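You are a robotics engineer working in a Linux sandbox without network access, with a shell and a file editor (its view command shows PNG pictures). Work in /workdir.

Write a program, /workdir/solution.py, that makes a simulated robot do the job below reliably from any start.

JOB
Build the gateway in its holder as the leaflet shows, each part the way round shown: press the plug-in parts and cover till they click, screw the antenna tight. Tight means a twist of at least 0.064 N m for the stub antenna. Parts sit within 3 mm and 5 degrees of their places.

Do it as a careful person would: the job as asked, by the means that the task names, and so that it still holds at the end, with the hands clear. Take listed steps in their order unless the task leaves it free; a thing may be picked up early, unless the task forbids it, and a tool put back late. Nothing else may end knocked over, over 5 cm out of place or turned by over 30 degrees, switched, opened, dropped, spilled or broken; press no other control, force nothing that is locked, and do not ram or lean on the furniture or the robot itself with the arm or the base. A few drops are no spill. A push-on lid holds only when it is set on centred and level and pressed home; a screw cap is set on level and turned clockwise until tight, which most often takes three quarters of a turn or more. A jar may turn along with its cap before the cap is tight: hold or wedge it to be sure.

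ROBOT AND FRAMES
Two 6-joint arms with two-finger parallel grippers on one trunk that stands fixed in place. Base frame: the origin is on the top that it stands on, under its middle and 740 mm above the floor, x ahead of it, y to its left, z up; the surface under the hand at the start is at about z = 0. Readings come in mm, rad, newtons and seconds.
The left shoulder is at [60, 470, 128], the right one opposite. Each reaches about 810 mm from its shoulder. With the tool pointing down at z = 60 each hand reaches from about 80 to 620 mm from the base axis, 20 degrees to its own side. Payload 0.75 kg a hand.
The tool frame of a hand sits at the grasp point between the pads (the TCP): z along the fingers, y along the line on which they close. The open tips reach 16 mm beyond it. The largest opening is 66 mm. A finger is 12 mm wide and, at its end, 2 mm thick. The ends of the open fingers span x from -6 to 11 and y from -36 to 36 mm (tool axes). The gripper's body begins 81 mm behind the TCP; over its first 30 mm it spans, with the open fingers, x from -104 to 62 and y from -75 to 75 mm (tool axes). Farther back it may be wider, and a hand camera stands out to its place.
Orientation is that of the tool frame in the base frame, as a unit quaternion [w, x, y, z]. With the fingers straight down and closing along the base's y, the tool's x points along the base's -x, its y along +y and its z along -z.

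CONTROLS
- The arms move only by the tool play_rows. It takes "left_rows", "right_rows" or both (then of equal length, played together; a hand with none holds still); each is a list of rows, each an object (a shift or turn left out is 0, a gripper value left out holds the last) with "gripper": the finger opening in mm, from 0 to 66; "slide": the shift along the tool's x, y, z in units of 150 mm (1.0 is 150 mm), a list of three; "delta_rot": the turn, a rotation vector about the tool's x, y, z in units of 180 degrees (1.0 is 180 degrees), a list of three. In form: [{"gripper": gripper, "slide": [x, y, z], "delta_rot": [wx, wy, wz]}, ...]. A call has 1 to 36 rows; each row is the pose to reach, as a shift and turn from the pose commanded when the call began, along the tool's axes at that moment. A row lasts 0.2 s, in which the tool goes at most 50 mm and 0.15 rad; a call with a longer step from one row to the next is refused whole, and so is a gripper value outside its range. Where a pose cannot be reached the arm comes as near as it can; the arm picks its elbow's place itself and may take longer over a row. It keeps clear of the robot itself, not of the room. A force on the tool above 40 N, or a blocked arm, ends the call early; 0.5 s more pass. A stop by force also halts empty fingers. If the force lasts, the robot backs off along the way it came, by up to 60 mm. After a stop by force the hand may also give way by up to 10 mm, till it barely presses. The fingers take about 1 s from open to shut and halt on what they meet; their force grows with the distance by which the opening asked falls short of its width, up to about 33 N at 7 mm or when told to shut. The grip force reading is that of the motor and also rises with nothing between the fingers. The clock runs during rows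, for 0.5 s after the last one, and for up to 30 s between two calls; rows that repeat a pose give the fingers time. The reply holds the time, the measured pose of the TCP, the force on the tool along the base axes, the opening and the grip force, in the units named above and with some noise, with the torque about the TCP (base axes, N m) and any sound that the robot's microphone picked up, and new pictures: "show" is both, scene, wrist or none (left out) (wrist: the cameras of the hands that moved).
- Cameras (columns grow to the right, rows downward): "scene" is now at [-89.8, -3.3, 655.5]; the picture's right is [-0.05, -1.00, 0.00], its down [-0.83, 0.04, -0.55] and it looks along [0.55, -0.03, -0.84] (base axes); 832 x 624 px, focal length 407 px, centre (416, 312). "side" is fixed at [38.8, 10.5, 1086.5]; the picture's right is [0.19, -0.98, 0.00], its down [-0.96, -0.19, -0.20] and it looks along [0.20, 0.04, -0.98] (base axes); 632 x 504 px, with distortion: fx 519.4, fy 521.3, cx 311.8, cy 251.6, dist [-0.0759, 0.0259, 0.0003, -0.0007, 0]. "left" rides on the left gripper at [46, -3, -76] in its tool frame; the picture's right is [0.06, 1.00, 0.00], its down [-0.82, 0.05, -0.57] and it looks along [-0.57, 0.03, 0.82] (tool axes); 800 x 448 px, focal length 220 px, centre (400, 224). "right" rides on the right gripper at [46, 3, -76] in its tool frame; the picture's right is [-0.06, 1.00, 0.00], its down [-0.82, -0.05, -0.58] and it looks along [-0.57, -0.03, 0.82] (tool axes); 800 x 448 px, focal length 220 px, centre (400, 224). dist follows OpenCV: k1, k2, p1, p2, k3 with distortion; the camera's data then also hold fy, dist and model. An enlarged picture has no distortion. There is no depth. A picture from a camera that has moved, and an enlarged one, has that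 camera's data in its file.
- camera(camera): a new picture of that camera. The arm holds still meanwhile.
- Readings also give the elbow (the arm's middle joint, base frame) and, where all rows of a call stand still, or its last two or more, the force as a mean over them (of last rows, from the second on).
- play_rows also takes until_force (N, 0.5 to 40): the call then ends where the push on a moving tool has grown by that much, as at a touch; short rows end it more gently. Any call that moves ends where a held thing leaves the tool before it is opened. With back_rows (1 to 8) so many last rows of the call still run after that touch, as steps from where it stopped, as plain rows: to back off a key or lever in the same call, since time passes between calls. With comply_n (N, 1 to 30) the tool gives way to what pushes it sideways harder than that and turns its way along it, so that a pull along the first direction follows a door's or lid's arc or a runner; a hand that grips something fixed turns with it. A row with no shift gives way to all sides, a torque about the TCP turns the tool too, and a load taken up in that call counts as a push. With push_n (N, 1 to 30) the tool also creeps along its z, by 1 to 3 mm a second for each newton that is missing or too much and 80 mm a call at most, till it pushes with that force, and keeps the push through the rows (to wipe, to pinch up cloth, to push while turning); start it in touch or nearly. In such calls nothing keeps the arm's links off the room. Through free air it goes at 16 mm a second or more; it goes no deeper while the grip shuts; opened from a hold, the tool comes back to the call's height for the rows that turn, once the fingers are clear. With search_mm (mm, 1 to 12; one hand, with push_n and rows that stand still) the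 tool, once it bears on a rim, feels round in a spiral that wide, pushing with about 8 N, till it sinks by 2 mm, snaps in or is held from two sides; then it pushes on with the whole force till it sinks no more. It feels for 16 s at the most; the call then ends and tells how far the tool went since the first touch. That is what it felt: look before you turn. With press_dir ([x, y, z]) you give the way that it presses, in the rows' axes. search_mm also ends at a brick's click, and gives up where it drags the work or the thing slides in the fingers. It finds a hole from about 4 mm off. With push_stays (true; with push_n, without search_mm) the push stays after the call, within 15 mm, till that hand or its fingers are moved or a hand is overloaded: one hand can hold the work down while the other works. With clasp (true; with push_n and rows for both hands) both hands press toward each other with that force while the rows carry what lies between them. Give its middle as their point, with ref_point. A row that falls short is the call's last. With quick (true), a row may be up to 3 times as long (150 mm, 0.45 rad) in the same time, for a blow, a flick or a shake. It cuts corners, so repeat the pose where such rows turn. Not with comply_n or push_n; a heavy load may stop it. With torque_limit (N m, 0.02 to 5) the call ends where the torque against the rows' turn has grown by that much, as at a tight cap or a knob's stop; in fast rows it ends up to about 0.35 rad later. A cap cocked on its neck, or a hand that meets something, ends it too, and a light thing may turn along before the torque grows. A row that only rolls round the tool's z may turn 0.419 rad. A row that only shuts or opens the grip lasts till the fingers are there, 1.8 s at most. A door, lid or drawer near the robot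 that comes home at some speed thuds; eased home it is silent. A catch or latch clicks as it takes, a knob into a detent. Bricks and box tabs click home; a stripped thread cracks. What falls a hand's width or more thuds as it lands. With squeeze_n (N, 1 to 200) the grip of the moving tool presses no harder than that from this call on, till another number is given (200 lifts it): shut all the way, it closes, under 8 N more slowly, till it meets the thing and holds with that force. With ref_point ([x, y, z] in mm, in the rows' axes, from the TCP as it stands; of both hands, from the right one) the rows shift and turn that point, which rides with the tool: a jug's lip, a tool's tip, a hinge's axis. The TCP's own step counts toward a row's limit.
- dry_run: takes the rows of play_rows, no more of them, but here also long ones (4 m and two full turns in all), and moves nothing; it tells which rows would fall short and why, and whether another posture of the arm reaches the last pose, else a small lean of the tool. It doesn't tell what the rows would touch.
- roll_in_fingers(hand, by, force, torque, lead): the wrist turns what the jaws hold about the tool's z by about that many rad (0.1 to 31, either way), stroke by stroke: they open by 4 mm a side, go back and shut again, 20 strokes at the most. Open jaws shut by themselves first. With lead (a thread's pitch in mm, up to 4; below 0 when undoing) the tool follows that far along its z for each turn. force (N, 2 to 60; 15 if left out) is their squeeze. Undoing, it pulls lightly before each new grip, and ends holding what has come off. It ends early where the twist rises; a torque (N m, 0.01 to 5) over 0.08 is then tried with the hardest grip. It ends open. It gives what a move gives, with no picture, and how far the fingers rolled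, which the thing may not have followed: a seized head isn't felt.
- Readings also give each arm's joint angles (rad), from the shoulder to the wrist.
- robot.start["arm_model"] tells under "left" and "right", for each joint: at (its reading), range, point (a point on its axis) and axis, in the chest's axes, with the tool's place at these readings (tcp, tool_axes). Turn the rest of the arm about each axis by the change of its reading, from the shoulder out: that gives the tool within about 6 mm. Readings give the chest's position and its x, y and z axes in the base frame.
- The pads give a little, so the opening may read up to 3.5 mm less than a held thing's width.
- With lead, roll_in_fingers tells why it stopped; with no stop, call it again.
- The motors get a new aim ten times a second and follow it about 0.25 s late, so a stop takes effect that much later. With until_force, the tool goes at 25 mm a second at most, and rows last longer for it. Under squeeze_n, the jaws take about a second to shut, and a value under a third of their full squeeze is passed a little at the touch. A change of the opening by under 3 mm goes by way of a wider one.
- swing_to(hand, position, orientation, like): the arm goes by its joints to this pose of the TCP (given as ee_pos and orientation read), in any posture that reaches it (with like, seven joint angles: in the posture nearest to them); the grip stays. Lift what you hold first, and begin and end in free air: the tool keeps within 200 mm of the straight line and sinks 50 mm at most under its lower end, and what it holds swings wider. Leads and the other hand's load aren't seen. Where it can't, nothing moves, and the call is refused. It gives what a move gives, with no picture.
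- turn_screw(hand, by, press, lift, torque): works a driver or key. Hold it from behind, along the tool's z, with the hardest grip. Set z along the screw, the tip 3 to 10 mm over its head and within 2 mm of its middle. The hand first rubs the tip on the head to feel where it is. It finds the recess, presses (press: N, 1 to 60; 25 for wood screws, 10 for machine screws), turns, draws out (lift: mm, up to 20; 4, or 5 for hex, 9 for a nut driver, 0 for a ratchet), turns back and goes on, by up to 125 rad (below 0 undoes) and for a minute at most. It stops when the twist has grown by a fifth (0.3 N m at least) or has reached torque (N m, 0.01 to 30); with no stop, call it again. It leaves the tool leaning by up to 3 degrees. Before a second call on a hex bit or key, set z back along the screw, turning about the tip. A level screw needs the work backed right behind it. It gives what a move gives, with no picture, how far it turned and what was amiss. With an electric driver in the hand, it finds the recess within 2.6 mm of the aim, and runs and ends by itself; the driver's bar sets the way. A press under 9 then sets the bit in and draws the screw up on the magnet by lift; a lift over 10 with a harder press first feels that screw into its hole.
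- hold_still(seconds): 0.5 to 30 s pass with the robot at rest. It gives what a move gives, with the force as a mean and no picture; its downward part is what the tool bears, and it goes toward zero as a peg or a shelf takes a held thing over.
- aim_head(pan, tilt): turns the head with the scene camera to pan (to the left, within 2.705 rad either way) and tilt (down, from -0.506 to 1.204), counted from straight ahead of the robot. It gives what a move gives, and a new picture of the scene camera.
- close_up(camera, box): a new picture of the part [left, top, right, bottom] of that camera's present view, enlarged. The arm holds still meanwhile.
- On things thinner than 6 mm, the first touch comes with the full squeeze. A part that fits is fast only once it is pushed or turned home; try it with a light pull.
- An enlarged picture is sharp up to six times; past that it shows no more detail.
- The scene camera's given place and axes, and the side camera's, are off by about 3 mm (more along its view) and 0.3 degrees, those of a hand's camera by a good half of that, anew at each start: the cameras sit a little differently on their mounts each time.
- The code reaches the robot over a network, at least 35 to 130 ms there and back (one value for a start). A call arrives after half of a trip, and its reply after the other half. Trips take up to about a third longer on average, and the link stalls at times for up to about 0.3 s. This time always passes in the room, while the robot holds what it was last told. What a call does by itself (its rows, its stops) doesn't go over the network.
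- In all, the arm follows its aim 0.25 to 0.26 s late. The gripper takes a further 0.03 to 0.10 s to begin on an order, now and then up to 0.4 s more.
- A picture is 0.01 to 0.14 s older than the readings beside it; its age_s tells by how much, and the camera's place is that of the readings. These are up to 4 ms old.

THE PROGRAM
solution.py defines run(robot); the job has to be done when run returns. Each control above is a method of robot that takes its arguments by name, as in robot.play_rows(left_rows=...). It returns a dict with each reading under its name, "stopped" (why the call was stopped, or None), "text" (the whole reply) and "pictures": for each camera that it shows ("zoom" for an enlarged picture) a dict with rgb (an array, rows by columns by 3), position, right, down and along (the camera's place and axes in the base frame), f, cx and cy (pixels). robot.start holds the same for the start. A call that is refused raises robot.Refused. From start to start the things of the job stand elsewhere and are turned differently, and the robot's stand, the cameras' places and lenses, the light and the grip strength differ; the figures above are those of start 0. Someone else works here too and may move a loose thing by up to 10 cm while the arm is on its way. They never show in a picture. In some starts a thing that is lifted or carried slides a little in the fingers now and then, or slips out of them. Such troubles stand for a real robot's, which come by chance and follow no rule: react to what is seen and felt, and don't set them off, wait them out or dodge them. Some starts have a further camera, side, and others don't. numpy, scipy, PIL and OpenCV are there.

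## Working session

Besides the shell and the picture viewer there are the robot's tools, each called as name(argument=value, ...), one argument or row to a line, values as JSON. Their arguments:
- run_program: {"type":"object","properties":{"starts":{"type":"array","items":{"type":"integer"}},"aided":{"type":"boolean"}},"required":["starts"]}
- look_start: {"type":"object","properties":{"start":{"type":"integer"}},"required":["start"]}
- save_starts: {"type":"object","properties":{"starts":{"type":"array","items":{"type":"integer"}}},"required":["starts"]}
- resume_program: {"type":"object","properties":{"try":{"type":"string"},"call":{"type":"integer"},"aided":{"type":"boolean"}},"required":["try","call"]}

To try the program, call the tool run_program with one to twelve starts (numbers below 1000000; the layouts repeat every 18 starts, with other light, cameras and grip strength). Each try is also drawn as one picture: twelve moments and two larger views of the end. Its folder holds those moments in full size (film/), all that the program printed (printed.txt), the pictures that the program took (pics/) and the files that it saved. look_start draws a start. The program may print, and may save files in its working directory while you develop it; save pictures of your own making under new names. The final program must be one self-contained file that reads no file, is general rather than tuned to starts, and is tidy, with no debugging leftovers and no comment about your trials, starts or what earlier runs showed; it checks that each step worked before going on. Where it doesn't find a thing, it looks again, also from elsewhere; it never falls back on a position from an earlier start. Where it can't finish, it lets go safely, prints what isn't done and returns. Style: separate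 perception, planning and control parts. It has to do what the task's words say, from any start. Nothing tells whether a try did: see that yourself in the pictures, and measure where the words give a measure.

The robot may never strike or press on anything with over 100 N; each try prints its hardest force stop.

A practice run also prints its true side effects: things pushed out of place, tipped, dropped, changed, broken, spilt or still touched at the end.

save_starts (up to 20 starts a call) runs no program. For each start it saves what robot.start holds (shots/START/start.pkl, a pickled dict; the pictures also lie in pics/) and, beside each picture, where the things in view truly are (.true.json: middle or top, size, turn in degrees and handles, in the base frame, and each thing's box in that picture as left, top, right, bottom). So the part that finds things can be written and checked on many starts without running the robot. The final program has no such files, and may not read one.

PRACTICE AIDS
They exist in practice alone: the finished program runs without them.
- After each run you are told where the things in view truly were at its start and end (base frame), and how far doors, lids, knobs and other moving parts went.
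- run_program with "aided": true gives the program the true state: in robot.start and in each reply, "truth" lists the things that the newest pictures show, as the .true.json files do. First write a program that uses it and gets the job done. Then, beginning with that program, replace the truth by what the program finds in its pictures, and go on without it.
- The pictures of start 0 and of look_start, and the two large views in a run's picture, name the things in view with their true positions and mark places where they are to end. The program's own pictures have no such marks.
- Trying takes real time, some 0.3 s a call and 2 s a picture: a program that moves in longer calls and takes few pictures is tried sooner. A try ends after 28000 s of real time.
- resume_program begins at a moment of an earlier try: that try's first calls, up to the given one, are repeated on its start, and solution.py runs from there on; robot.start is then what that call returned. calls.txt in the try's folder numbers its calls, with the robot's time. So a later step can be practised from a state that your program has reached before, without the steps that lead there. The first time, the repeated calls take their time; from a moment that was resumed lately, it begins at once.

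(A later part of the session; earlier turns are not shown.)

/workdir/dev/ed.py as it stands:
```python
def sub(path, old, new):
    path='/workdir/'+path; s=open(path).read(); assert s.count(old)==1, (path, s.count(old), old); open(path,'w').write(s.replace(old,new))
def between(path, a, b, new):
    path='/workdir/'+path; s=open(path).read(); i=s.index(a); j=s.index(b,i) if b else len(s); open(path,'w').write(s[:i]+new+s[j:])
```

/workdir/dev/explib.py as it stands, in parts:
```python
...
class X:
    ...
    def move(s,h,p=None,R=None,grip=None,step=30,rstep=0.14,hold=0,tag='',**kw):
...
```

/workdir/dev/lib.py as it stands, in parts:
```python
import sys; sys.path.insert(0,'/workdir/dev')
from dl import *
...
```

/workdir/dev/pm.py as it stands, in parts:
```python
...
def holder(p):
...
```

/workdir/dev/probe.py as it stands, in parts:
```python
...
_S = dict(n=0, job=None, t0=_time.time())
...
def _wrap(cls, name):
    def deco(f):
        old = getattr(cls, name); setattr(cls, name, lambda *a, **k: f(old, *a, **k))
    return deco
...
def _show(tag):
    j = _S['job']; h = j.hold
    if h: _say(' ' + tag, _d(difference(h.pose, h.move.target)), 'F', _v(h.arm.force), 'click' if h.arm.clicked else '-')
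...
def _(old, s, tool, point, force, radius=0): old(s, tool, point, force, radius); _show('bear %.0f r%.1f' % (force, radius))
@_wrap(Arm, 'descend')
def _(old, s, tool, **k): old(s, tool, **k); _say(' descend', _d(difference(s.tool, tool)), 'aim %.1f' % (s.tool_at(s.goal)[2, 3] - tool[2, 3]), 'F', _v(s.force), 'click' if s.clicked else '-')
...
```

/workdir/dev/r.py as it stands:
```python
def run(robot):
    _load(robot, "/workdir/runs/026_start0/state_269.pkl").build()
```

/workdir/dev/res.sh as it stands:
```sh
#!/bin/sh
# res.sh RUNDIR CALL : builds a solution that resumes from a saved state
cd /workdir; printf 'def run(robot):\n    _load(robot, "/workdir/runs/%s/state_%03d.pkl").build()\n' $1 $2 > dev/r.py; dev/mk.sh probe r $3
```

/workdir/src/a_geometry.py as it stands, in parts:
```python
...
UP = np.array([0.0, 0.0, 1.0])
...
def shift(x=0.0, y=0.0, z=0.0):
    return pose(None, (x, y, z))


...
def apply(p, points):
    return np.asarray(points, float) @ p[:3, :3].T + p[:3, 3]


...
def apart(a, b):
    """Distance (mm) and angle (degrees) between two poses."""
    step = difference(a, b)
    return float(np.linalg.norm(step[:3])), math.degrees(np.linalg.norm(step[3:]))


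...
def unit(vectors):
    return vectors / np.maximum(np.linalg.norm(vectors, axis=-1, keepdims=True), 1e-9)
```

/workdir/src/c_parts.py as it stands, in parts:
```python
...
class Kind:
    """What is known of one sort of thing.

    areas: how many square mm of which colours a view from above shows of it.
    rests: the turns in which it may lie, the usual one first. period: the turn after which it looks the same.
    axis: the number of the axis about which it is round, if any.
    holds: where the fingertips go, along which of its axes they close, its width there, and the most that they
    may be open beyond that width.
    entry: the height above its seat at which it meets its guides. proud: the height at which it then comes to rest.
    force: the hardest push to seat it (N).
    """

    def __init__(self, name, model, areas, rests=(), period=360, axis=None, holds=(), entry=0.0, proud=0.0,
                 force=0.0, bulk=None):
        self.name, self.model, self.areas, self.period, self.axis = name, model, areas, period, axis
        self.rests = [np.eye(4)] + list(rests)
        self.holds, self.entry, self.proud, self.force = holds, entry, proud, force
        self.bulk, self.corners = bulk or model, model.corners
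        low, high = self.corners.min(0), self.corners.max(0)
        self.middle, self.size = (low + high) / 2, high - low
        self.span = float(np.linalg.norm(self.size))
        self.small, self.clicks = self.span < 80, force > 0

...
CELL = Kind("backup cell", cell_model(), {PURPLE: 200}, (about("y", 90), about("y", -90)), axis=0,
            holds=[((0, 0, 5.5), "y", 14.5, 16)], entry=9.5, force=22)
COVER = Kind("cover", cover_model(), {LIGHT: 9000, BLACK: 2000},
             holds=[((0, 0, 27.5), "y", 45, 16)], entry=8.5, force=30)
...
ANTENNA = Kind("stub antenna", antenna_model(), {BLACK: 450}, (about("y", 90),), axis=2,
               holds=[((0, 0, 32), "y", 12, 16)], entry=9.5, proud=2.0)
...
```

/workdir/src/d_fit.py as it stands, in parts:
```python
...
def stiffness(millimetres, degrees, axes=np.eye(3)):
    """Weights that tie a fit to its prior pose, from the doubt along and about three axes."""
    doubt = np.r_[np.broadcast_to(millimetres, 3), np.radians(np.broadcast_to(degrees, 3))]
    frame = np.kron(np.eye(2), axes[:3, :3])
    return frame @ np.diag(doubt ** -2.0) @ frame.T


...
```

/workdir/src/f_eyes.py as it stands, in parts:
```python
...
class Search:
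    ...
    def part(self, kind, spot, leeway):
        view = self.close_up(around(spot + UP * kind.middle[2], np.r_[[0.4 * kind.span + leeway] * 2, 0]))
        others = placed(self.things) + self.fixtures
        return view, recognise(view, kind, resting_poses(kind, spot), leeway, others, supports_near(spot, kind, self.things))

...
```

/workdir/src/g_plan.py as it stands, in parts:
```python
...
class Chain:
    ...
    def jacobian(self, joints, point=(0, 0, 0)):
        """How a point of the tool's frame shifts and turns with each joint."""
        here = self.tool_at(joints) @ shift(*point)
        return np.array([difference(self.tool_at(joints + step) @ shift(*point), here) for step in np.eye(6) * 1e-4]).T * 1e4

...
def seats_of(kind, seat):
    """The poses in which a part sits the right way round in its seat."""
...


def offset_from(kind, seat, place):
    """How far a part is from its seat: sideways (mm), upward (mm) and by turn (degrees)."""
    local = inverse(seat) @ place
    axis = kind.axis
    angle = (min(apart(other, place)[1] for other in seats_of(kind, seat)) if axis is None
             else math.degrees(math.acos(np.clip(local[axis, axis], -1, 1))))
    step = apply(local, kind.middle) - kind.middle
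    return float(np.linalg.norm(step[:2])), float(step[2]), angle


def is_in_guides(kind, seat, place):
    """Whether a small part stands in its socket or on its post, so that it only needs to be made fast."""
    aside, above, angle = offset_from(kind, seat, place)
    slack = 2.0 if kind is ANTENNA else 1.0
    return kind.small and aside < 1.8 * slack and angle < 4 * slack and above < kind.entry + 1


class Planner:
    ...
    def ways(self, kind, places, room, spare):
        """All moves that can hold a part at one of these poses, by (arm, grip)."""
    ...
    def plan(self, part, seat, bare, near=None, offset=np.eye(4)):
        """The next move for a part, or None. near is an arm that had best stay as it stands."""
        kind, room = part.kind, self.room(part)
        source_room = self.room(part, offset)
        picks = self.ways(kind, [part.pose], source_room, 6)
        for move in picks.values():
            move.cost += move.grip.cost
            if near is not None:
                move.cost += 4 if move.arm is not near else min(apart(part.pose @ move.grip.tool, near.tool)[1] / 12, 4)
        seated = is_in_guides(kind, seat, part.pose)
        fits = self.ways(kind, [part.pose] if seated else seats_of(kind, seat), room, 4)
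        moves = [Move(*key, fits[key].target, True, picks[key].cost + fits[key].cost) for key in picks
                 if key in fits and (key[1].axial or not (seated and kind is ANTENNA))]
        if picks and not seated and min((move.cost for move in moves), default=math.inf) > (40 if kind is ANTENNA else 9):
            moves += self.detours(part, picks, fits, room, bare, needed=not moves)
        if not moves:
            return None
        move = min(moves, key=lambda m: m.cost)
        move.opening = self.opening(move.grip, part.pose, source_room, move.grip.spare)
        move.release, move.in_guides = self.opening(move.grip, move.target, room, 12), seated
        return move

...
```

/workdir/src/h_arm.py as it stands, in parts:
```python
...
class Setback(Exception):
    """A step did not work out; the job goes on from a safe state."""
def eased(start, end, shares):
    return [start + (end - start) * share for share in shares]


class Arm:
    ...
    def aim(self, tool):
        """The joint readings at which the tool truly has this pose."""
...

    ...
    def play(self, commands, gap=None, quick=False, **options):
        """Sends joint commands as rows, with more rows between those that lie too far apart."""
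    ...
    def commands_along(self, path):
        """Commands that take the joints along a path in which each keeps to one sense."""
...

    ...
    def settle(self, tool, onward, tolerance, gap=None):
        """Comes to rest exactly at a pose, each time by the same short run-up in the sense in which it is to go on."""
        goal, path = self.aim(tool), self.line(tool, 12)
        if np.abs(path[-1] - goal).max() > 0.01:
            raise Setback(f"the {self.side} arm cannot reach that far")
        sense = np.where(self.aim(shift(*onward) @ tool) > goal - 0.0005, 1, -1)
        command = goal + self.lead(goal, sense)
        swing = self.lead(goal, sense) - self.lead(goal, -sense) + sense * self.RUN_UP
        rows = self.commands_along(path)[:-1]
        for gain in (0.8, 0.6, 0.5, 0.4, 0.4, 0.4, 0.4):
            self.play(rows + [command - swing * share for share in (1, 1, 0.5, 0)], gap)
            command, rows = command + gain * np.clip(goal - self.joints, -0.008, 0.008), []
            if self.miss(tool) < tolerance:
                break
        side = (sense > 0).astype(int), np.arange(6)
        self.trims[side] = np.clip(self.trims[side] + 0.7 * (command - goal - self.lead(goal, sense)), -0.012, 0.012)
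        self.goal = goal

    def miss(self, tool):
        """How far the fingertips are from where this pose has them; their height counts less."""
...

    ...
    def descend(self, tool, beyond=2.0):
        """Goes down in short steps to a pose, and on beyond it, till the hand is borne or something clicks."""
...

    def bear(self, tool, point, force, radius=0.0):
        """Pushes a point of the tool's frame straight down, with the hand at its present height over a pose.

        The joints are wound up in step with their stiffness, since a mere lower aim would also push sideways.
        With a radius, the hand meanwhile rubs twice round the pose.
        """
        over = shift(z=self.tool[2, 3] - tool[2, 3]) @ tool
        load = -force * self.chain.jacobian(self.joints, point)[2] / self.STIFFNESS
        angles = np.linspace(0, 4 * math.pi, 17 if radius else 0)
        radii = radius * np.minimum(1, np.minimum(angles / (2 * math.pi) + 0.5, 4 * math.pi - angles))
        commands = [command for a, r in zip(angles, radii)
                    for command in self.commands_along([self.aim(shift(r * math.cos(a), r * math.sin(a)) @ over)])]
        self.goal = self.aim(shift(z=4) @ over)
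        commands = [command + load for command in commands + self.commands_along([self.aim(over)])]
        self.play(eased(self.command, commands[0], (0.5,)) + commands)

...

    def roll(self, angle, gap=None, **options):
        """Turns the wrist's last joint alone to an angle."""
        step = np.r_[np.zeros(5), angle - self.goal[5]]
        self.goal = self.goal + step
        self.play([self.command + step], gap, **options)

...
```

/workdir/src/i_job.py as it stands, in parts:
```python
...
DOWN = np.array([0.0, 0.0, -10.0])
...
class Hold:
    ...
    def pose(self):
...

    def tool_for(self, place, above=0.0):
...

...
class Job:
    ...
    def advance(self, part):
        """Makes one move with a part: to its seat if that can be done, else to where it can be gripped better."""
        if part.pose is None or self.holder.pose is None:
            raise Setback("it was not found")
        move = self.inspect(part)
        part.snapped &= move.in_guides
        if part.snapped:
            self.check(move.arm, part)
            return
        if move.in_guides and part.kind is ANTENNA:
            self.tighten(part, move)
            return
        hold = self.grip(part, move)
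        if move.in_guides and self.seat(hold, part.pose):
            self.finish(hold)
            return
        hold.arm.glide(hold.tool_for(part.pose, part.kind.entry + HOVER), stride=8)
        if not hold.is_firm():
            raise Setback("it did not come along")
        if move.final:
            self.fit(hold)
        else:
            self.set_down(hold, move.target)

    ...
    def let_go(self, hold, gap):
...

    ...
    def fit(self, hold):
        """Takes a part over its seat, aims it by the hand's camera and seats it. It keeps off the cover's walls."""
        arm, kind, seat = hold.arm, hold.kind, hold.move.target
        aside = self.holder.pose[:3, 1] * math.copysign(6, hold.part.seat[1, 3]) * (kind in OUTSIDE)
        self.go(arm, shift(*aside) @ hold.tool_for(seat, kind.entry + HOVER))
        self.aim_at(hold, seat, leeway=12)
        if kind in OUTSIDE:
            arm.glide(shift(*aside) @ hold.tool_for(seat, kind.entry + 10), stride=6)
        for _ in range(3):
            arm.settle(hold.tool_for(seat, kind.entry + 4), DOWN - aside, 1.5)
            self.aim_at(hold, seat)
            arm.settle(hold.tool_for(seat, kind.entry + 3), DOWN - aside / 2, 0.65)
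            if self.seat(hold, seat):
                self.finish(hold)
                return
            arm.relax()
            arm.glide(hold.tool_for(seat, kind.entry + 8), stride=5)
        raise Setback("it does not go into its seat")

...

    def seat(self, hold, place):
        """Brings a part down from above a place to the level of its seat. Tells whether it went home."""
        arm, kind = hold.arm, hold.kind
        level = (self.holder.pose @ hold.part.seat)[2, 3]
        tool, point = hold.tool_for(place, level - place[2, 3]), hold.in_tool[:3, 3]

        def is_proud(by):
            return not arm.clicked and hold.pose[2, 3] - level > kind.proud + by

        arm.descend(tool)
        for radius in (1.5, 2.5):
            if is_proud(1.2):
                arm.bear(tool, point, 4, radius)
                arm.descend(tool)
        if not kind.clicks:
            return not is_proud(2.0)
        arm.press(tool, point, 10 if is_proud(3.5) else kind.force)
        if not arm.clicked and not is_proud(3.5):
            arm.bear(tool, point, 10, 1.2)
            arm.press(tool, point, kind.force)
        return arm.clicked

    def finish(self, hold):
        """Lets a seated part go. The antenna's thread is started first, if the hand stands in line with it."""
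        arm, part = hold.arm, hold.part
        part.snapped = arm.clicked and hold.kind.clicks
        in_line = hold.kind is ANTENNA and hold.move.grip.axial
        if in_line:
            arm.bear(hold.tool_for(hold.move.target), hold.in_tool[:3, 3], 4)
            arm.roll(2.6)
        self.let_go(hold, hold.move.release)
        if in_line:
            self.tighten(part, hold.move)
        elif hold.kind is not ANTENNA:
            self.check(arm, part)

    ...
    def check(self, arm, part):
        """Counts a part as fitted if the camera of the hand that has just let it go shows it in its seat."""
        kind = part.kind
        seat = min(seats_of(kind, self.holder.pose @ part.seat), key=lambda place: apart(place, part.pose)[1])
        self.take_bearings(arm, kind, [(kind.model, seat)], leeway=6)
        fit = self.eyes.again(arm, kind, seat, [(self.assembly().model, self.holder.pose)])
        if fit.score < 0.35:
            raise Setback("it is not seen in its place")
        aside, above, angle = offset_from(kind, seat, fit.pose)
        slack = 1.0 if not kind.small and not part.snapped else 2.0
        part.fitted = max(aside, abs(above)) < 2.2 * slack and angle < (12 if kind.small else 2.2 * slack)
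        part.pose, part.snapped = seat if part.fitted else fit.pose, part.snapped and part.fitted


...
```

```bash
cd /workdir; grep -a "SURVEY" runs/034_start2/printed.txt | head -3 | cut -c1-400; grep -a -B1 "bear 6 r0.0.*click" runs/034_start*/printed.txt | grep -a descend; cat dev/f8.py; python3 - <<'E'
import sys; sys.path.insert(0,'/workdir/dev')
from ed import *
p='src/h_arm.py'
between(p,"        for gain in (0.8, 0.6, 0.5, 0.4","        side = (sense","""        for attempt in range(10):
            self.play(rows + [command - swing * share for share in (1, 1, 0.5, 0)], gap)
            command, rows = command + np.clip(goal - self.joints, -0.008, 0.008) / (attempt + 1.3), []
            if self.miss(tool) < tolerance * (1 + 0.02 * attempt ** 2):
                break
""")
between(p,'    def bear(self','    def roll(self','''    def load(self, point, force):
        """How far to wind the joints up to push a point of the tool's frame straight down.

        A mere lower aim would also push sideways, since the joints differ in stiffness.
        """
        return -force * self.chain.jacobian(self.joints, point)[2] / self.STIFFNESS

    def bear(self, tool, point, force, radius=0.0):
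        """Bears down with the hand at its present height over a pose. With a radius, it rubs twice round that pose."""
        over = shift(z=self.tool[2, 3] - tool[2, 3]) @ tool
        angles = np.linspace(0, 4 * math.pi, 17 if radius else 0)
        radii = radius * np.minimum(1, np.minimum(angles / (2 * math.pi) + 0.5, 4 * math.pi - angles))
        commands = [command for a, r in zip(angles, radii)
                    for command in self.commands_along([self.aim(shift(r * math.cos(a), r * math.sin(a)) @ over)])]
        self.goal = self.aim(shift(z=4) @ over)
        commands = np.array(commands + self.commands_along([self.aim(over)])) + self.load(point, force)
        self.play(eased(self.command, commands[0], (0.5,)) + list(commands))

    def centre(self, tool, point, force, tries=6):
        """Bears down lightly and leans the hand harder and harder toward a pose, till it has slid over it."""
        beyond = np.zeros(3)
        for _ in range(tries):
            error = (apply(tool, point) - apply(self.tool, point)) * (1, 1, 0)
            if self.clicked or np.linalg.norm(error) < 0.7:
                return
            beyond = unit(error) * (max(beyond @ unit(error), 0) + min(np.linalg.norm(error), 1.5))
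            self.goal = self.joints
            target = self.aim(shift(*(beyond + UP * (self.tool[2, 3] - tool[2, 3]))) @ tool)
            self.play(eased(self.command, self.commands_along([target])[0] + self.load(point, force), (0.5, 1)))

''')
p='src/i_job.py'
between(p,'    def seat(self','    def finish(self','''    def seat(self, hold):
        """Brings a part down into its seat. Tells whether it went home; a wedged part is let go, not pulled out."""
        arm, kind = hold.arm, hold.kind
        tool, point = hold.tool_for(hold.move.target), hold.in_tool[:3, 3]

        def is_above(height):
            return not arm.clicked and arm.tool[2, 3] - tool[2, 3] > height

        arm.descend(shift(z=kind.proud) @ tool)
        for radius in (1.5, 2.5):
            if is_above(kind.proud + 1.2):
                arm.centre(tool, point, 2)
            if is_above(kind.proud + 1.2):
                arm.bear(tool, point, 4, radius)
                arm.descend(shift(z=kind.proud) @ tool)
        if not kind.clicks:
            return not is_above(kind.proud + 2)
        for rubbed in (False, True):
            if rubbed and not arm.clicked:
                arm.bear(tool, point, 8, 1.2)
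            for force in np.arange(6, kind.force + 1, 4):
                if is_above(1.2) or kind.wedges:
                    arm.centre(tool, point, 3)
                if not arm.clicked and arm.force[2] < 30 and (force < 12 or not is_above(kind.proud + 3)):
                    arm.bear(tool, point, force)
        if kind.wedges and not arm.clicked and not is_above(kind.proud):
            self.let_go(hold, hold.move.release)
            raise Setback("it does not click")
        return arm.clicked

''')
sub(p,'self.seat(hold, part.pose)','self.seat(hold)')
sub(p,'self.seat(hold, seat)','self.seat(hold)')
p='src/c_parts.py'
sub(p,'''    force: the hardest push to seat it (N).
''','''    force: the hardest push to seat it (N). wedges: whether its guides grip it before it clicks.
''')
sub(p,'force=0.0, bulk=None):','force=0.0, wedges=False, bulk=None):')
sub(p,'self.bulk, self.corners = bulk or model, model.corners','self.wedges, self.bulk, self.corners = wedges, bulk or model, model.corners')
sub(p,'entry=9.5, force=22)','entry=9.5, proud=4.0, force=22, wedges=True)')
p='src/g_plan.py'
sub(p,'slack = 2.0 if kind is ANTENNA else 1.0','slack = 3.0 if kind.wedges else 2.0 if kind is ANTENNA else 1.0')
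sub(p,'''        fits = self.ways(kind, [part.pose] if seated else seats_of(kind, seat), room, 4)
''','''        fits = self.ways(kind, [nearest_seat(kind, seat, part.pose)] if seated else seats_of(kind, seat), room, 4)
''')
sub(p,'''def offset_from(''','''def nearest_seat(kind, seat, place):
    return min(seats_of(kind, seat), key=lambda other: apart(other, place)[1])


def offset_from(''')
sub(p,'''    angle = (min(apart(other, place)[1] for other in seats_of(kind, seat)) if axis is None''','''    angle = (apart(nearest_seat(kind, seat, place), place)[1] if axis is None''')
sub('src/i_job.py','seat = min(seats_of(kind, self.holder.pose @ part.seat), key=lambda place: apart(place, part.pose)[1])','seat = nearest_seat(kind, self.holder.pose @ part.seat, part.pose)')
sub('dev/probe.py',"@_wrap(Arm, 'descend')","""@_wrap(Arm, 'centre')
def _(old, s, *a, **k):
    n = _S['plays']; old(s, *a, **k)
    if _S['plays'] > n: _show('centre x%d' % (_S['plays'] - n))
@_wrap(Arm, 'descend')""")
E
cat > dev/x9.py <<'E'
_first = [True]
@_wrap(Job, 'seat')
def _(old, s, hold):
    if hold.kind is CELL and _first[0]:
        _first[0] = False; true = hold.move.target; hold.move.target = true @ shift(x=2.3)
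        hold.arm.settle(hold.tool_for(hold.move.target, 12), DOWN, 0.6)
    return old(s, hold)
@_wrap(Job, 'advance')
def _(old, s, part):
    if part.kind is COVER: raise SystemExit
    return old(s, part)
E
dev/res.sh 034_start1 205 x9
```

```text
 10.0 SURVEY main bo [236 183 16] | input m [270 -354 12] | radio m [429 -220 12] | relay [341 -529 7] | relay [129 -215 5] | backup  [255 -222 10] | cover [438 201 19] | signal  [414 -55 15] | power t [331 -472 15] | stub an [435 -372 32]
161.0 SURVEY relay [259 -474 6] | relay [129 -215 5] | backup  [255 -222 10] | cover [438 201 19] | signal  [414 -55 15] | power t [331 -472 15] | stub an [766 226 11] lean87
482.2 SURVEY stub an [766 226 11] lean87
from lib import *
import sys
ims=[]
class Fake:
    def __init__(s,n):
        run=glob.glob(f'/workdir/runs/01[12]_start{n}')[0].split('/')[-1]
        s.P=[loadpic(f) for f,e in runpics(run)]; s.start={'pictures':{'scene':s.P[0]}}; s.n=0
    def camera(s,camera): return {'pictures':{'scene':s.P[0]}}
    def close_up(s,camera,box):
        s.n+=1; F=s.P[0]; c=np.array([box[0]+box[2],box[1]+box[3]])/2; k=832/(box[2]-box[0])
        for z in s.P[1:]:
            kk=z['f']/F['f']; cz=(np.array([416,312])-(z['cx'],z['cy']))/kk+(416,312)
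            if np.linalg.norm(cz-c)*kk<170 and .6<kk/k<1.6: return {'pictures':{'zoom':z}}
        z=dict(F); z['rgb']=cv2.resize(F['rgb'][box[1]:box[3],box[0]:box[2]],(832,624),interpolation=cv2.INTER_CUBIC); z['f']=F['f']*k; z['cx']=(416-box[0])*k; z['cy']=(312-box[1])*k
        return {'pictures':{'zoom':z}}
for s in [int(a) for a in sys.argv[1:]] or range(9):
    R=Fake(s); eyes=Eyes(R); V=eyes.whole('scene'); t0=time.time()
    things=[Thing(k) for k in (LEAFLET,HOLDER,BOARD,COVER,ANTENNA,INPUT,RADIO,RELAY,RELAY,CELL,SIGNAL,POWER)]
    stand=stand_model([(60,470,128),(60,-470,128)],V.pose[:3,3])
    S=Search([V],lambda p:eyes.close_up('scene',p),things,[(stand,np.eye(4))]); tr=truth(s); o=[]; im=rgb(V)
    for th in things:
        S.find(th)
        if th.pose is None: o.append(th.kind.name+' MISSING'); continue
        m=apply(th.pose,th.kind.middle) if th.kind is not LEAFLET else th.pose[:3,3]
        t=min([t for t in tr if KINDS.get(t['name']) is th.kind],key=lambda t:np.linalg.norm(m-t['centre'])); d=np.linalg.norm((m-t['centre'])[:2]); k=th.kind
        dy=(heading(th.pose[:3,0])-t["yaw"]+k.period/2)%k.period-k.period/2
        if d>8 or (k is not ANTENNA and abs(dy)>3) or abs(lean(th.pose[:3,2])-t['tilt'])>4: o.append('%s %s yaw %.0f tilt %.0f/%d'%(k.name,(m-t['centre']).round(),dy,lean(th.pose[:3,2]),t['tilt']))
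        im=overlay(V,k.model,th.pose,im=im)
    im=overlay(V,stand,np.eye(4),im=im)
    print(s,'%.1fs'%(time.time()-t0),R.n,'zooms',o); ims.append(im)
tile(ims[:4],'/workdir/view/a.png',1700)
built
```

resume_program(
  try="034_start1",
  call=205,
  aided=true,
)

```text
start 1: the program ran to its end; ended at 426 s after 73 calls; force stops 0; side effects: none; picture: runs/035_start1/film.png
truly, at the start (base frame, mm): main board middle [253.0, 252.0, 16.0], turned -46.0 degrees; radio module middle [488.0, -164.0, 7.0], turned -19.0 degrees; input module middle [238.0, -202.0, 13.0], turned -117.0 degrees; relay middle [162.0, 34.0, 8.0], turned 155.0 degrees; relay middle [244.0, -317.0, 14.0], turned 58.0 degrees; backup cell middle [502.0, -55.0, 7.0], turned -173.0 degrees; gateway cover middle [486.0, 351.0, 19.0], turned -8.0 degrees; signal terminal middle [464.0, -54.0, 13.0], turned 103.0 degrees; power terminal middle [80.0, -210.0, 13.0], turned 112.0 degrees; stub antenna middle [410.0, -299.0, 35.0], turned -91.0 degrees; gateway housing middle [329.0, 50.0, 16.0], turned -90.0 degrees; kitting mat middle [337.0, -223.0, 8.0], turned -91.0 degrees; gateway leaflet middle [659.0, 42.0, 133.0], turned -98.0 degrees
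truly, at the end (base frame, mm): main board middle [329.0, 51.0, 33.0], turned -90.0 degrees; radio module middle [326.0, 98.0, 27.0], turned -90.0 degrees; input module middle [326.0, 4.0, 27.0], turned -90.0 degrees; relay middle [358.0, 23.0, 28.0], turned -90.0 degrees; relay middle [358.0, 59.0, 28.0], turned 90.0 degrees; backup cell middle [358.0, 95.0, 28.0], turned -90.0 degrees; gateway cover middle [486.0, 351.0, 19.0], turned -8.0 degrees; signal terminal middle [464.0, -54.0, 13.0], turned 103.0 degrees; power terminal middle [80.0, -210.0, 13.0], turned 112.0 degrees; stub antenna middle [410.0, -299.0, 35.0], turned -91.0 degrees; gateway housing middle [328.0, 50.0, 16.0], turned -90.0 degrees; gateway leaflet middle [659.0, 42.0, 133.0], turned -98.0 degrees; kitting mat middle [337.0, -223.0, 8.0], turned -91.0 degrees
-0.0 0.1 -0.3][-0.3 -0.1 -0.3] doubt [0.33 0.33]
360.3  settle x4 [0.0 -0.6 -0.0][0.0 0.2 -0.2]
361.7  settle x1 [-0.4 -0.1 0.5][0.2 0.0 0.2]
366.8  descend [0.2 -0.8 -0.1][-0.1 -0.2 -0.1] aim -2.0 F [0.7 -2.3 1.7] -
367.8  centre x1 [-0.3 -0.3 3.1][-0.1 -0.0 -0.0] F [7.1 -10.3 0.9] -
368.7  bear 6 r0.0 [-0.4 -0.4 3.1][-0.2 0.1 0.0] F [-2.8 3.8 9.8] -
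369.7  bear 10 r0.0 [-0.4 -0.4 2.8][-0.2 0.1 0.0] F [0.9 -0.9 15.4] -
370.6  bear 14 r0.0 [-0.4 -0.3 2.3][-0.2 0.1 0.0] F [-0.5 2.0 17.1] -
371.6  bear 18 r0.0 [-0.4 -0.3 2.2][-0.2 0.1 0.0] F [1.0 -0.9 23.3] -
372.6  bear 22 r0.0 [-0.4 -0.3 2.2][-0.2 0.1 0.0] F [1.5 -1.3 27.7] -
377.0  bear 8 r1.2 [-0.5 -0.3 2.3][-0.2 -0.1 0.0] F [3.3 -4.3 13.9] -
377.9  bear 6 r0.0 [-0.5 -0.3 2.3][-0.2 -0.1 0.0] F [-3.2 4.7 10.3] -
378.9  bear 10 r0.0 [-0.5 -0.4 2.3][-0.1 -0.0 0.0] F [-2.8 3.1 15.2] -
379.9  bear 14 r0.0 [-0.5 -0.3 2.2][-0.2 -0.1 0.0] F [2.1 -3.8 20.8] -
380.8  bear 18 r0.0 [-0.5 -0.4 2.2][-0.2 -0.1 0.2] F [1.0 0.0 23.7] -
381.8  bear 22 r0.0 [-0.5 -0.4 2.1][-0.2 -0.1 0.2] F [1.0 -0.9 26.6] -
Setback with the backup cell: it does not click
392.9 SURVEY backup  [353 98 34] | cover [482 358 19] | signal  [462 -48 13] | power t [78 -205 15] | stub an [413 -295 31]
392.9 STATE 254
392.9 plan backup cell [353 97 26] left w14 open22 tilt10 seat cost 1.9 0.2s
401.0  fixed o007 0.71 n473 [-3.0 -0.7 -0.3][0.3 -1.8 0.3] doubt [0.21 0.24]
404.0  fixed o008 0.55 n175 [2.0 0.5 1.0][-0.6 0.8 0.1] doubt [0.34 0.44]
404.0  lying o009 [3.4 0.0 -3.4] turn 1 lean 2.3 low 22.4
404.0 plan backup cell [357 97 23] left w14 open24 tilt10 seat cost 4.0 0.1s
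407.8  settle x1 [-0.3 0.1 -0.2][-0.1 -0.3 -0.3]
407.8  again o010 0.84 [0.7 0.2 -0.4][2.0 -1.5 0.2] TRUE-est [-1.4 0.4 0.3] yaw -90.0 tilt 1 foot 23.0
409.6  settle x1 [-0.3 -0.3 0.1][-0.0 -0.1 -0.1]
413.2  gripped off by [-2.1 0.0 -1.6] gap 13.3
414.5  descend [-0.1 -3.2 -1.3][-0.5 -0.4 0.1] aim -2.0 F [0.2 -3.1 0.3] -
418.5  centre x4 [-0.0 0.2 4.4][-0.7 -0.4 -0.1] F [9.0 -14.0 0.9] -
419.5  bear 6 r0.0 [0.2 0.3 3.8][-0.2 -0.3 -0.2] F [-2.7 3.2 8.9] -
420.5  bear 10 r0.0 [0.2 0.3 2.3][-0.1 -0.0 -0.1] F [1.1 -1.4 10.8] -
420.5   text: heard: snap
421.4  bear 14 r0.0 [0.3 -0.1 0.2][-0.1 0.2 -0.2] F [-0.6 0.1 14.8] click
425.3  fixed o011 0.58 n181 [-0.7 0.5 -0.6][-0.1 -0.3 0.5] doubt [0.34 0.36]
425.3  again o012 0.84 [0.1 -0.0 0.1][0.4 -0.5 -0.4] TRUE-est [-1.0 -0.1 0.7] yaw -90.0 tilt 2 foot 20.0
425.3 CHECK backup cell True TRUE-est [-1.0 -0.2 0.8] yaw -90.0 tilt 2 foot 20.0
```

```bash
cd /workdir && wc -l src/*.py dev/*.py && cat dev/mk.sh dev/res.sh dev/s.sh && ls runs | tail -5
```

```text
    87 src/a_geometry.py
    92 src/b_model.py
   284 src/c_parts.py
   224 src/d_fit.py
   223 src/e_find.py
   165 src/f_eyes.py
   317 src/g_plan.py
   252 src/h_arm.py
   404 src/i_job.py
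    17 dev/a1.py
    15 dev/a2.py
     3 dev/a3.py
    33 dev/b1.py
    24 dev/b2.py
    33 dev/dl.py
    20 dev/e1.py
    39 dev/e2.py
    29 dev/e3.py
    41 dev/e4.py
    26 dev/e5.py
    10 dev/e6.py
     4 dev/ed.py
   107 dev/explib.py
    26 dev/f1.py
    10 dev/f2.py
    13 dev/f3.py
     9 dev/f4.py
    19 dev/f5.py
    18 dev/f6.py
     9 dev/f7.py
    31 dev/f8.py
    22 dev/g1.py
    11 dev/k1.py
     8 dev/k2.py
    30 dev/k3.py
    29 dev/lib.py
    29 dev/p1.py
    15 dev/plot.py
   185 dev/pm.py
   129 dev/probe.py
     2 dev/r.py
    30 dev/rp.py
     8 dev/s1.py
    15 dev/sheet.py
     4 dev/t1.py
    14 dev/t10.py
    18 dev/t11.py
    17 dev/t12.py
    13 dev/t13.py
    11 dev/t2.py
    25 dev/t3.py
    64 dev/t4.py
    31 dev/t5.py
    28 dev/t6.py
    13 dev/t7.py
    29 dev/t8.py
    14 dev/t9.py
    18 dev/x1.py
     7 dev/x2.py
    20 dev/x3.py
    33 dev/x4.py
    14 dev/x5.py
    14 dev/x6.py
    21 dev/x7.py
    35 dev/x8.py
    11 dev/x9.py
  3551 total
#!/bin/sh
cd /workdir; cat src/*.py > solution.py; for f in "$@"; do cat dev/$f.py >> solution.py; done; python3 -m py_compile solution.py && echo built
#!/bin/sh
# res.sh RUNDIR CALL : builds a solution that resumes from a saved state
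cd /workdir; printf 'def run(robot):\n    _load(robot, "/workdir/runs/%s/state_%03d.pkl").build()\n' $1 $2 > dev/r.py; dev/mk.sh probe r $3
#!/bin/sh
# short log
for d in "$@"; do echo "== $d"; grep -aE "Setback|CHECK|REJECT|NOT ALLOWED|LOST|twist|Traceback|Error|gateway is|Not fitted|STAGE|MISSING| bear " /workdir/runs/$d/printed.txt | cut -c1-${W:-150}; done
032_start0
033_start3
034_start1
034_start2
035_start1
```

```bash
cd /workdir && cat src/a_geometry.py src/b_model.py
```

```text
"""Builds the gateway shown on the leaflet with a two-armed robot.

Parts of this file: geometry, shape models, perception, planning, control, and the job itself.
Lengths are in mm. A pose is a 4 x 4 matrix.
"""
import functools
import itertools
import math

import cv2
import numpy as np
from scipy.spatial.transform import Rotation

# ======================================================================================
# Geometry
# ======================================================================================

UP = np.array([0.0, 0.0, 1.0])


def turn(vector):
    """Rotation matrix of a rotation vector (rad)."""
    return cv2.Rodrigues(np.asarray(vector, float).reshape(3, 1))[0]


def turn_vector(matrix):
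    return Rotation.from_matrix(matrix[:3, :3]).as_rotvec()


def pose(rotation=None, position=(0, 0, 0)):
    result = np.eye(4)
    if rotation is not None:
        result[:3, :3] = rotation[:3, :3]
    result[:3, 3] = position
    return result


def shift(x=0.0, y=0.0, z=0.0):
    return pose(None, (x, y, z))


def about(axis, degrees):
    return pose(turn(np.eye(3)["xyz".index(axis)] * math.radians(degrees)))


def inverse(p):
    return pose(p[:3, :3].T, -p[:3, :3].T @ p[:3, 3])


def apply(p, points):
    return np.asarray(points, float) @ p[:3, :3].T + p[:3, 3]


def difference(a, b):
    """Shift and turn, along the common frame's axes, that lead from pose b to pose a."""
    return np.r_[a[:3, 3] - b[:3, 3], turn_vector(a[:3, :3] @ b[:3, :3].T)]


def nudged(p, step):
    """Pose p after a shift and a turn about its own origin, along the common frame's axes."""
    return pose(turn(step[3:]) @ p[:3, :3], p[:3, 3] + step[:3])


def swung(p, pivot, vector):
    """Pose p after a turn about a point."""
    return shift(*pivot) @ pose(turn(vector)) @ shift(*-pivot) @ p


def apart(a, b):
    """Distance (mm) and angle (degrees) between two poses."""
    step = difference(a, b)
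    return float(np.linalg.norm(step[:3])), math.degrees(np.linalg.norm(step[3:]))


def heading(vector):
    return math.degrees(math.atan2(vector[1], vector[0]))


def lean(vector):
    """Angle in degrees between a unit vector and the vertical."""
    return math.degrees(math.acos(np.clip(vector[2], -1, 1)))


def unit(vectors):
    return vectors / np.maximum(np.linalg.norm(vectors, axis=-1, keepdims=True), 1e-9)


# ======================================================================================
# Shape models
# ======================================================================================


def rectangle(x, y, length, width, corner=0.0):
    a, b = length / 2, width / 2
    points = [(a, -b), (a, b), (-a, b), (-a, -b)]
    if corner:
        c = corner
        points = [(a, c - b), (a, b - c), (a - c, b), (c - a, b), (-a, b - c), (-a, c - b), (c - a, -b), (a - c, -b)]
    return np.array(points) + (x, y)


def circle(x, y, diameter, sides=12):
    angles = (np.arange(sides) + 0.5) * 2 * math.pi / sides
    radius = diameter / (1 + math.cos(math.pi / sides))
    return np.c_[np.cos(angles), np.sin(angles)] * radius + (x, y)


class Solid:
    """A convex body made of stacked rings of corners, each running counter-clockwise.

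    trust weighs its edges in a fit; creases tells whether the edges inside its outline show.
    """

    def __init__(self, rings, colour, trust=1.0, creases=True):
        self.rings, self.colour, self.trust, self.creases = rings, colour, trust, creases
        following = np.roll(rings, -1, axis=1)
        sides = unit(np.cross(following[:-1] - rings[:-1], rings[1:] - rings[:-1])).reshape(-1, 3)
        top = unit(np.cross(rings[0, 1] - rings[0, 0], rings[0, 2] - rings[0, 1]))
        self.normals = np.vstack([sides, top, -top])
        anchors = np.vstack([rings[:-1].reshape(-1, 3), rings[-1, 0], rings[0, 0]])
        self.offsets = np.sum(self.normals * anchors, axis=1)
        self.corners = rings.reshape(-1, 3)
        self.flat = np.linalg.norm(rings[-1, 0] - rings[0, 0]) < 0.1
        if self.flat:
            self.edges = np.stack([rings[-1], following[-1]], axis=1)
        else:
            self.edges = np.concatenate([np.stack([rings, following], axis=2).reshape(-1, 2, 3),
                                         np.stack([rings[:-1], rings[1:]], axis=2).reshape(-1, 2, 3)])


class Model:
    """A thing as a set of coloured solids."""

    def __init__(self):
        self.solids = []

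    def stack(self, levels, colour, place=np.eye(4), **options):
        rings = np.array([np.c_[outline, np.full(len(outline), z)] for outline, z in levels])
        self.solids.append(Solid(apply(place, rings), colour, **options))

    def prism(self, outline, bottom, top, colour, **options):
        self.stack([(outline, bottom), (outline, top)], colour, **options)

    def block(self, x, y, length, width, bottom, top, colour, bevel=0.0, **options):
        if not bevel:
            self.prism(rectangle(x, y, length, width), bottom, top, colour, **options)
            return
        outer = rectangle(x, y, length, width, bevel)
        inner = rectangle(x, y, length - 2 * bevel, width - 2 * bevel, bevel / 3)
        self.stack([(inner, bottom), (outer, bottom + bevel), (outer, top - bevel), (inner, top)], colour, **options)

    def mark(self, outline, z, colour, layer=1, **options):
        self.prism(outline, z, z + 0.01 * layer, colour, **options)

    def rim(self, x, y, length, width, wall, bottom, top, colour, chamfer=0.0, **options):
        """Four walls round an opening of the given length and width, chamfered on the inside."""
        levels = [(wall, bottom), (wall, top)]
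        if chamfer:
            levels = [(wall, bottom), (wall, top - chamfer), (wall - chamfer, top)]
        for side in (-1, 1):
            self.stack([(rectangle(x + side * (length / 2 + wall - thick / 2), y, thick, width + 2 * wall), z)
                        for thick, z in levels], colour, **options)
            self.stack([(rectangle(x, y + side * (width / 2 + wall - thick / 2), length + 2 * wall, thick), z)
                        for thick, z in levels], colour, **options)

    def add(self, other, place, trust=1.0):
        self.solids += [Solid(apply(place, s.rings), s.colour, s.trust * trust, s.creases) for s in other.solids]

    @property
    def corners(self):
        return np.vstack([solid.corners for solid in self.solids])

    def skin(self, spacing):
        """Points spread over the model's edges."""
        ends = np.concatenate([solid.edges for solid in self.solids if not solid.flat])
        points = np.vstack([np.linspace(a, b, int(np.linalg.norm(b - a) / spacing) + 2) for a, b in ends])
        return points[np.unique(np.round(points / spacing * 2), axis=0, return_index=True)[1]]
```

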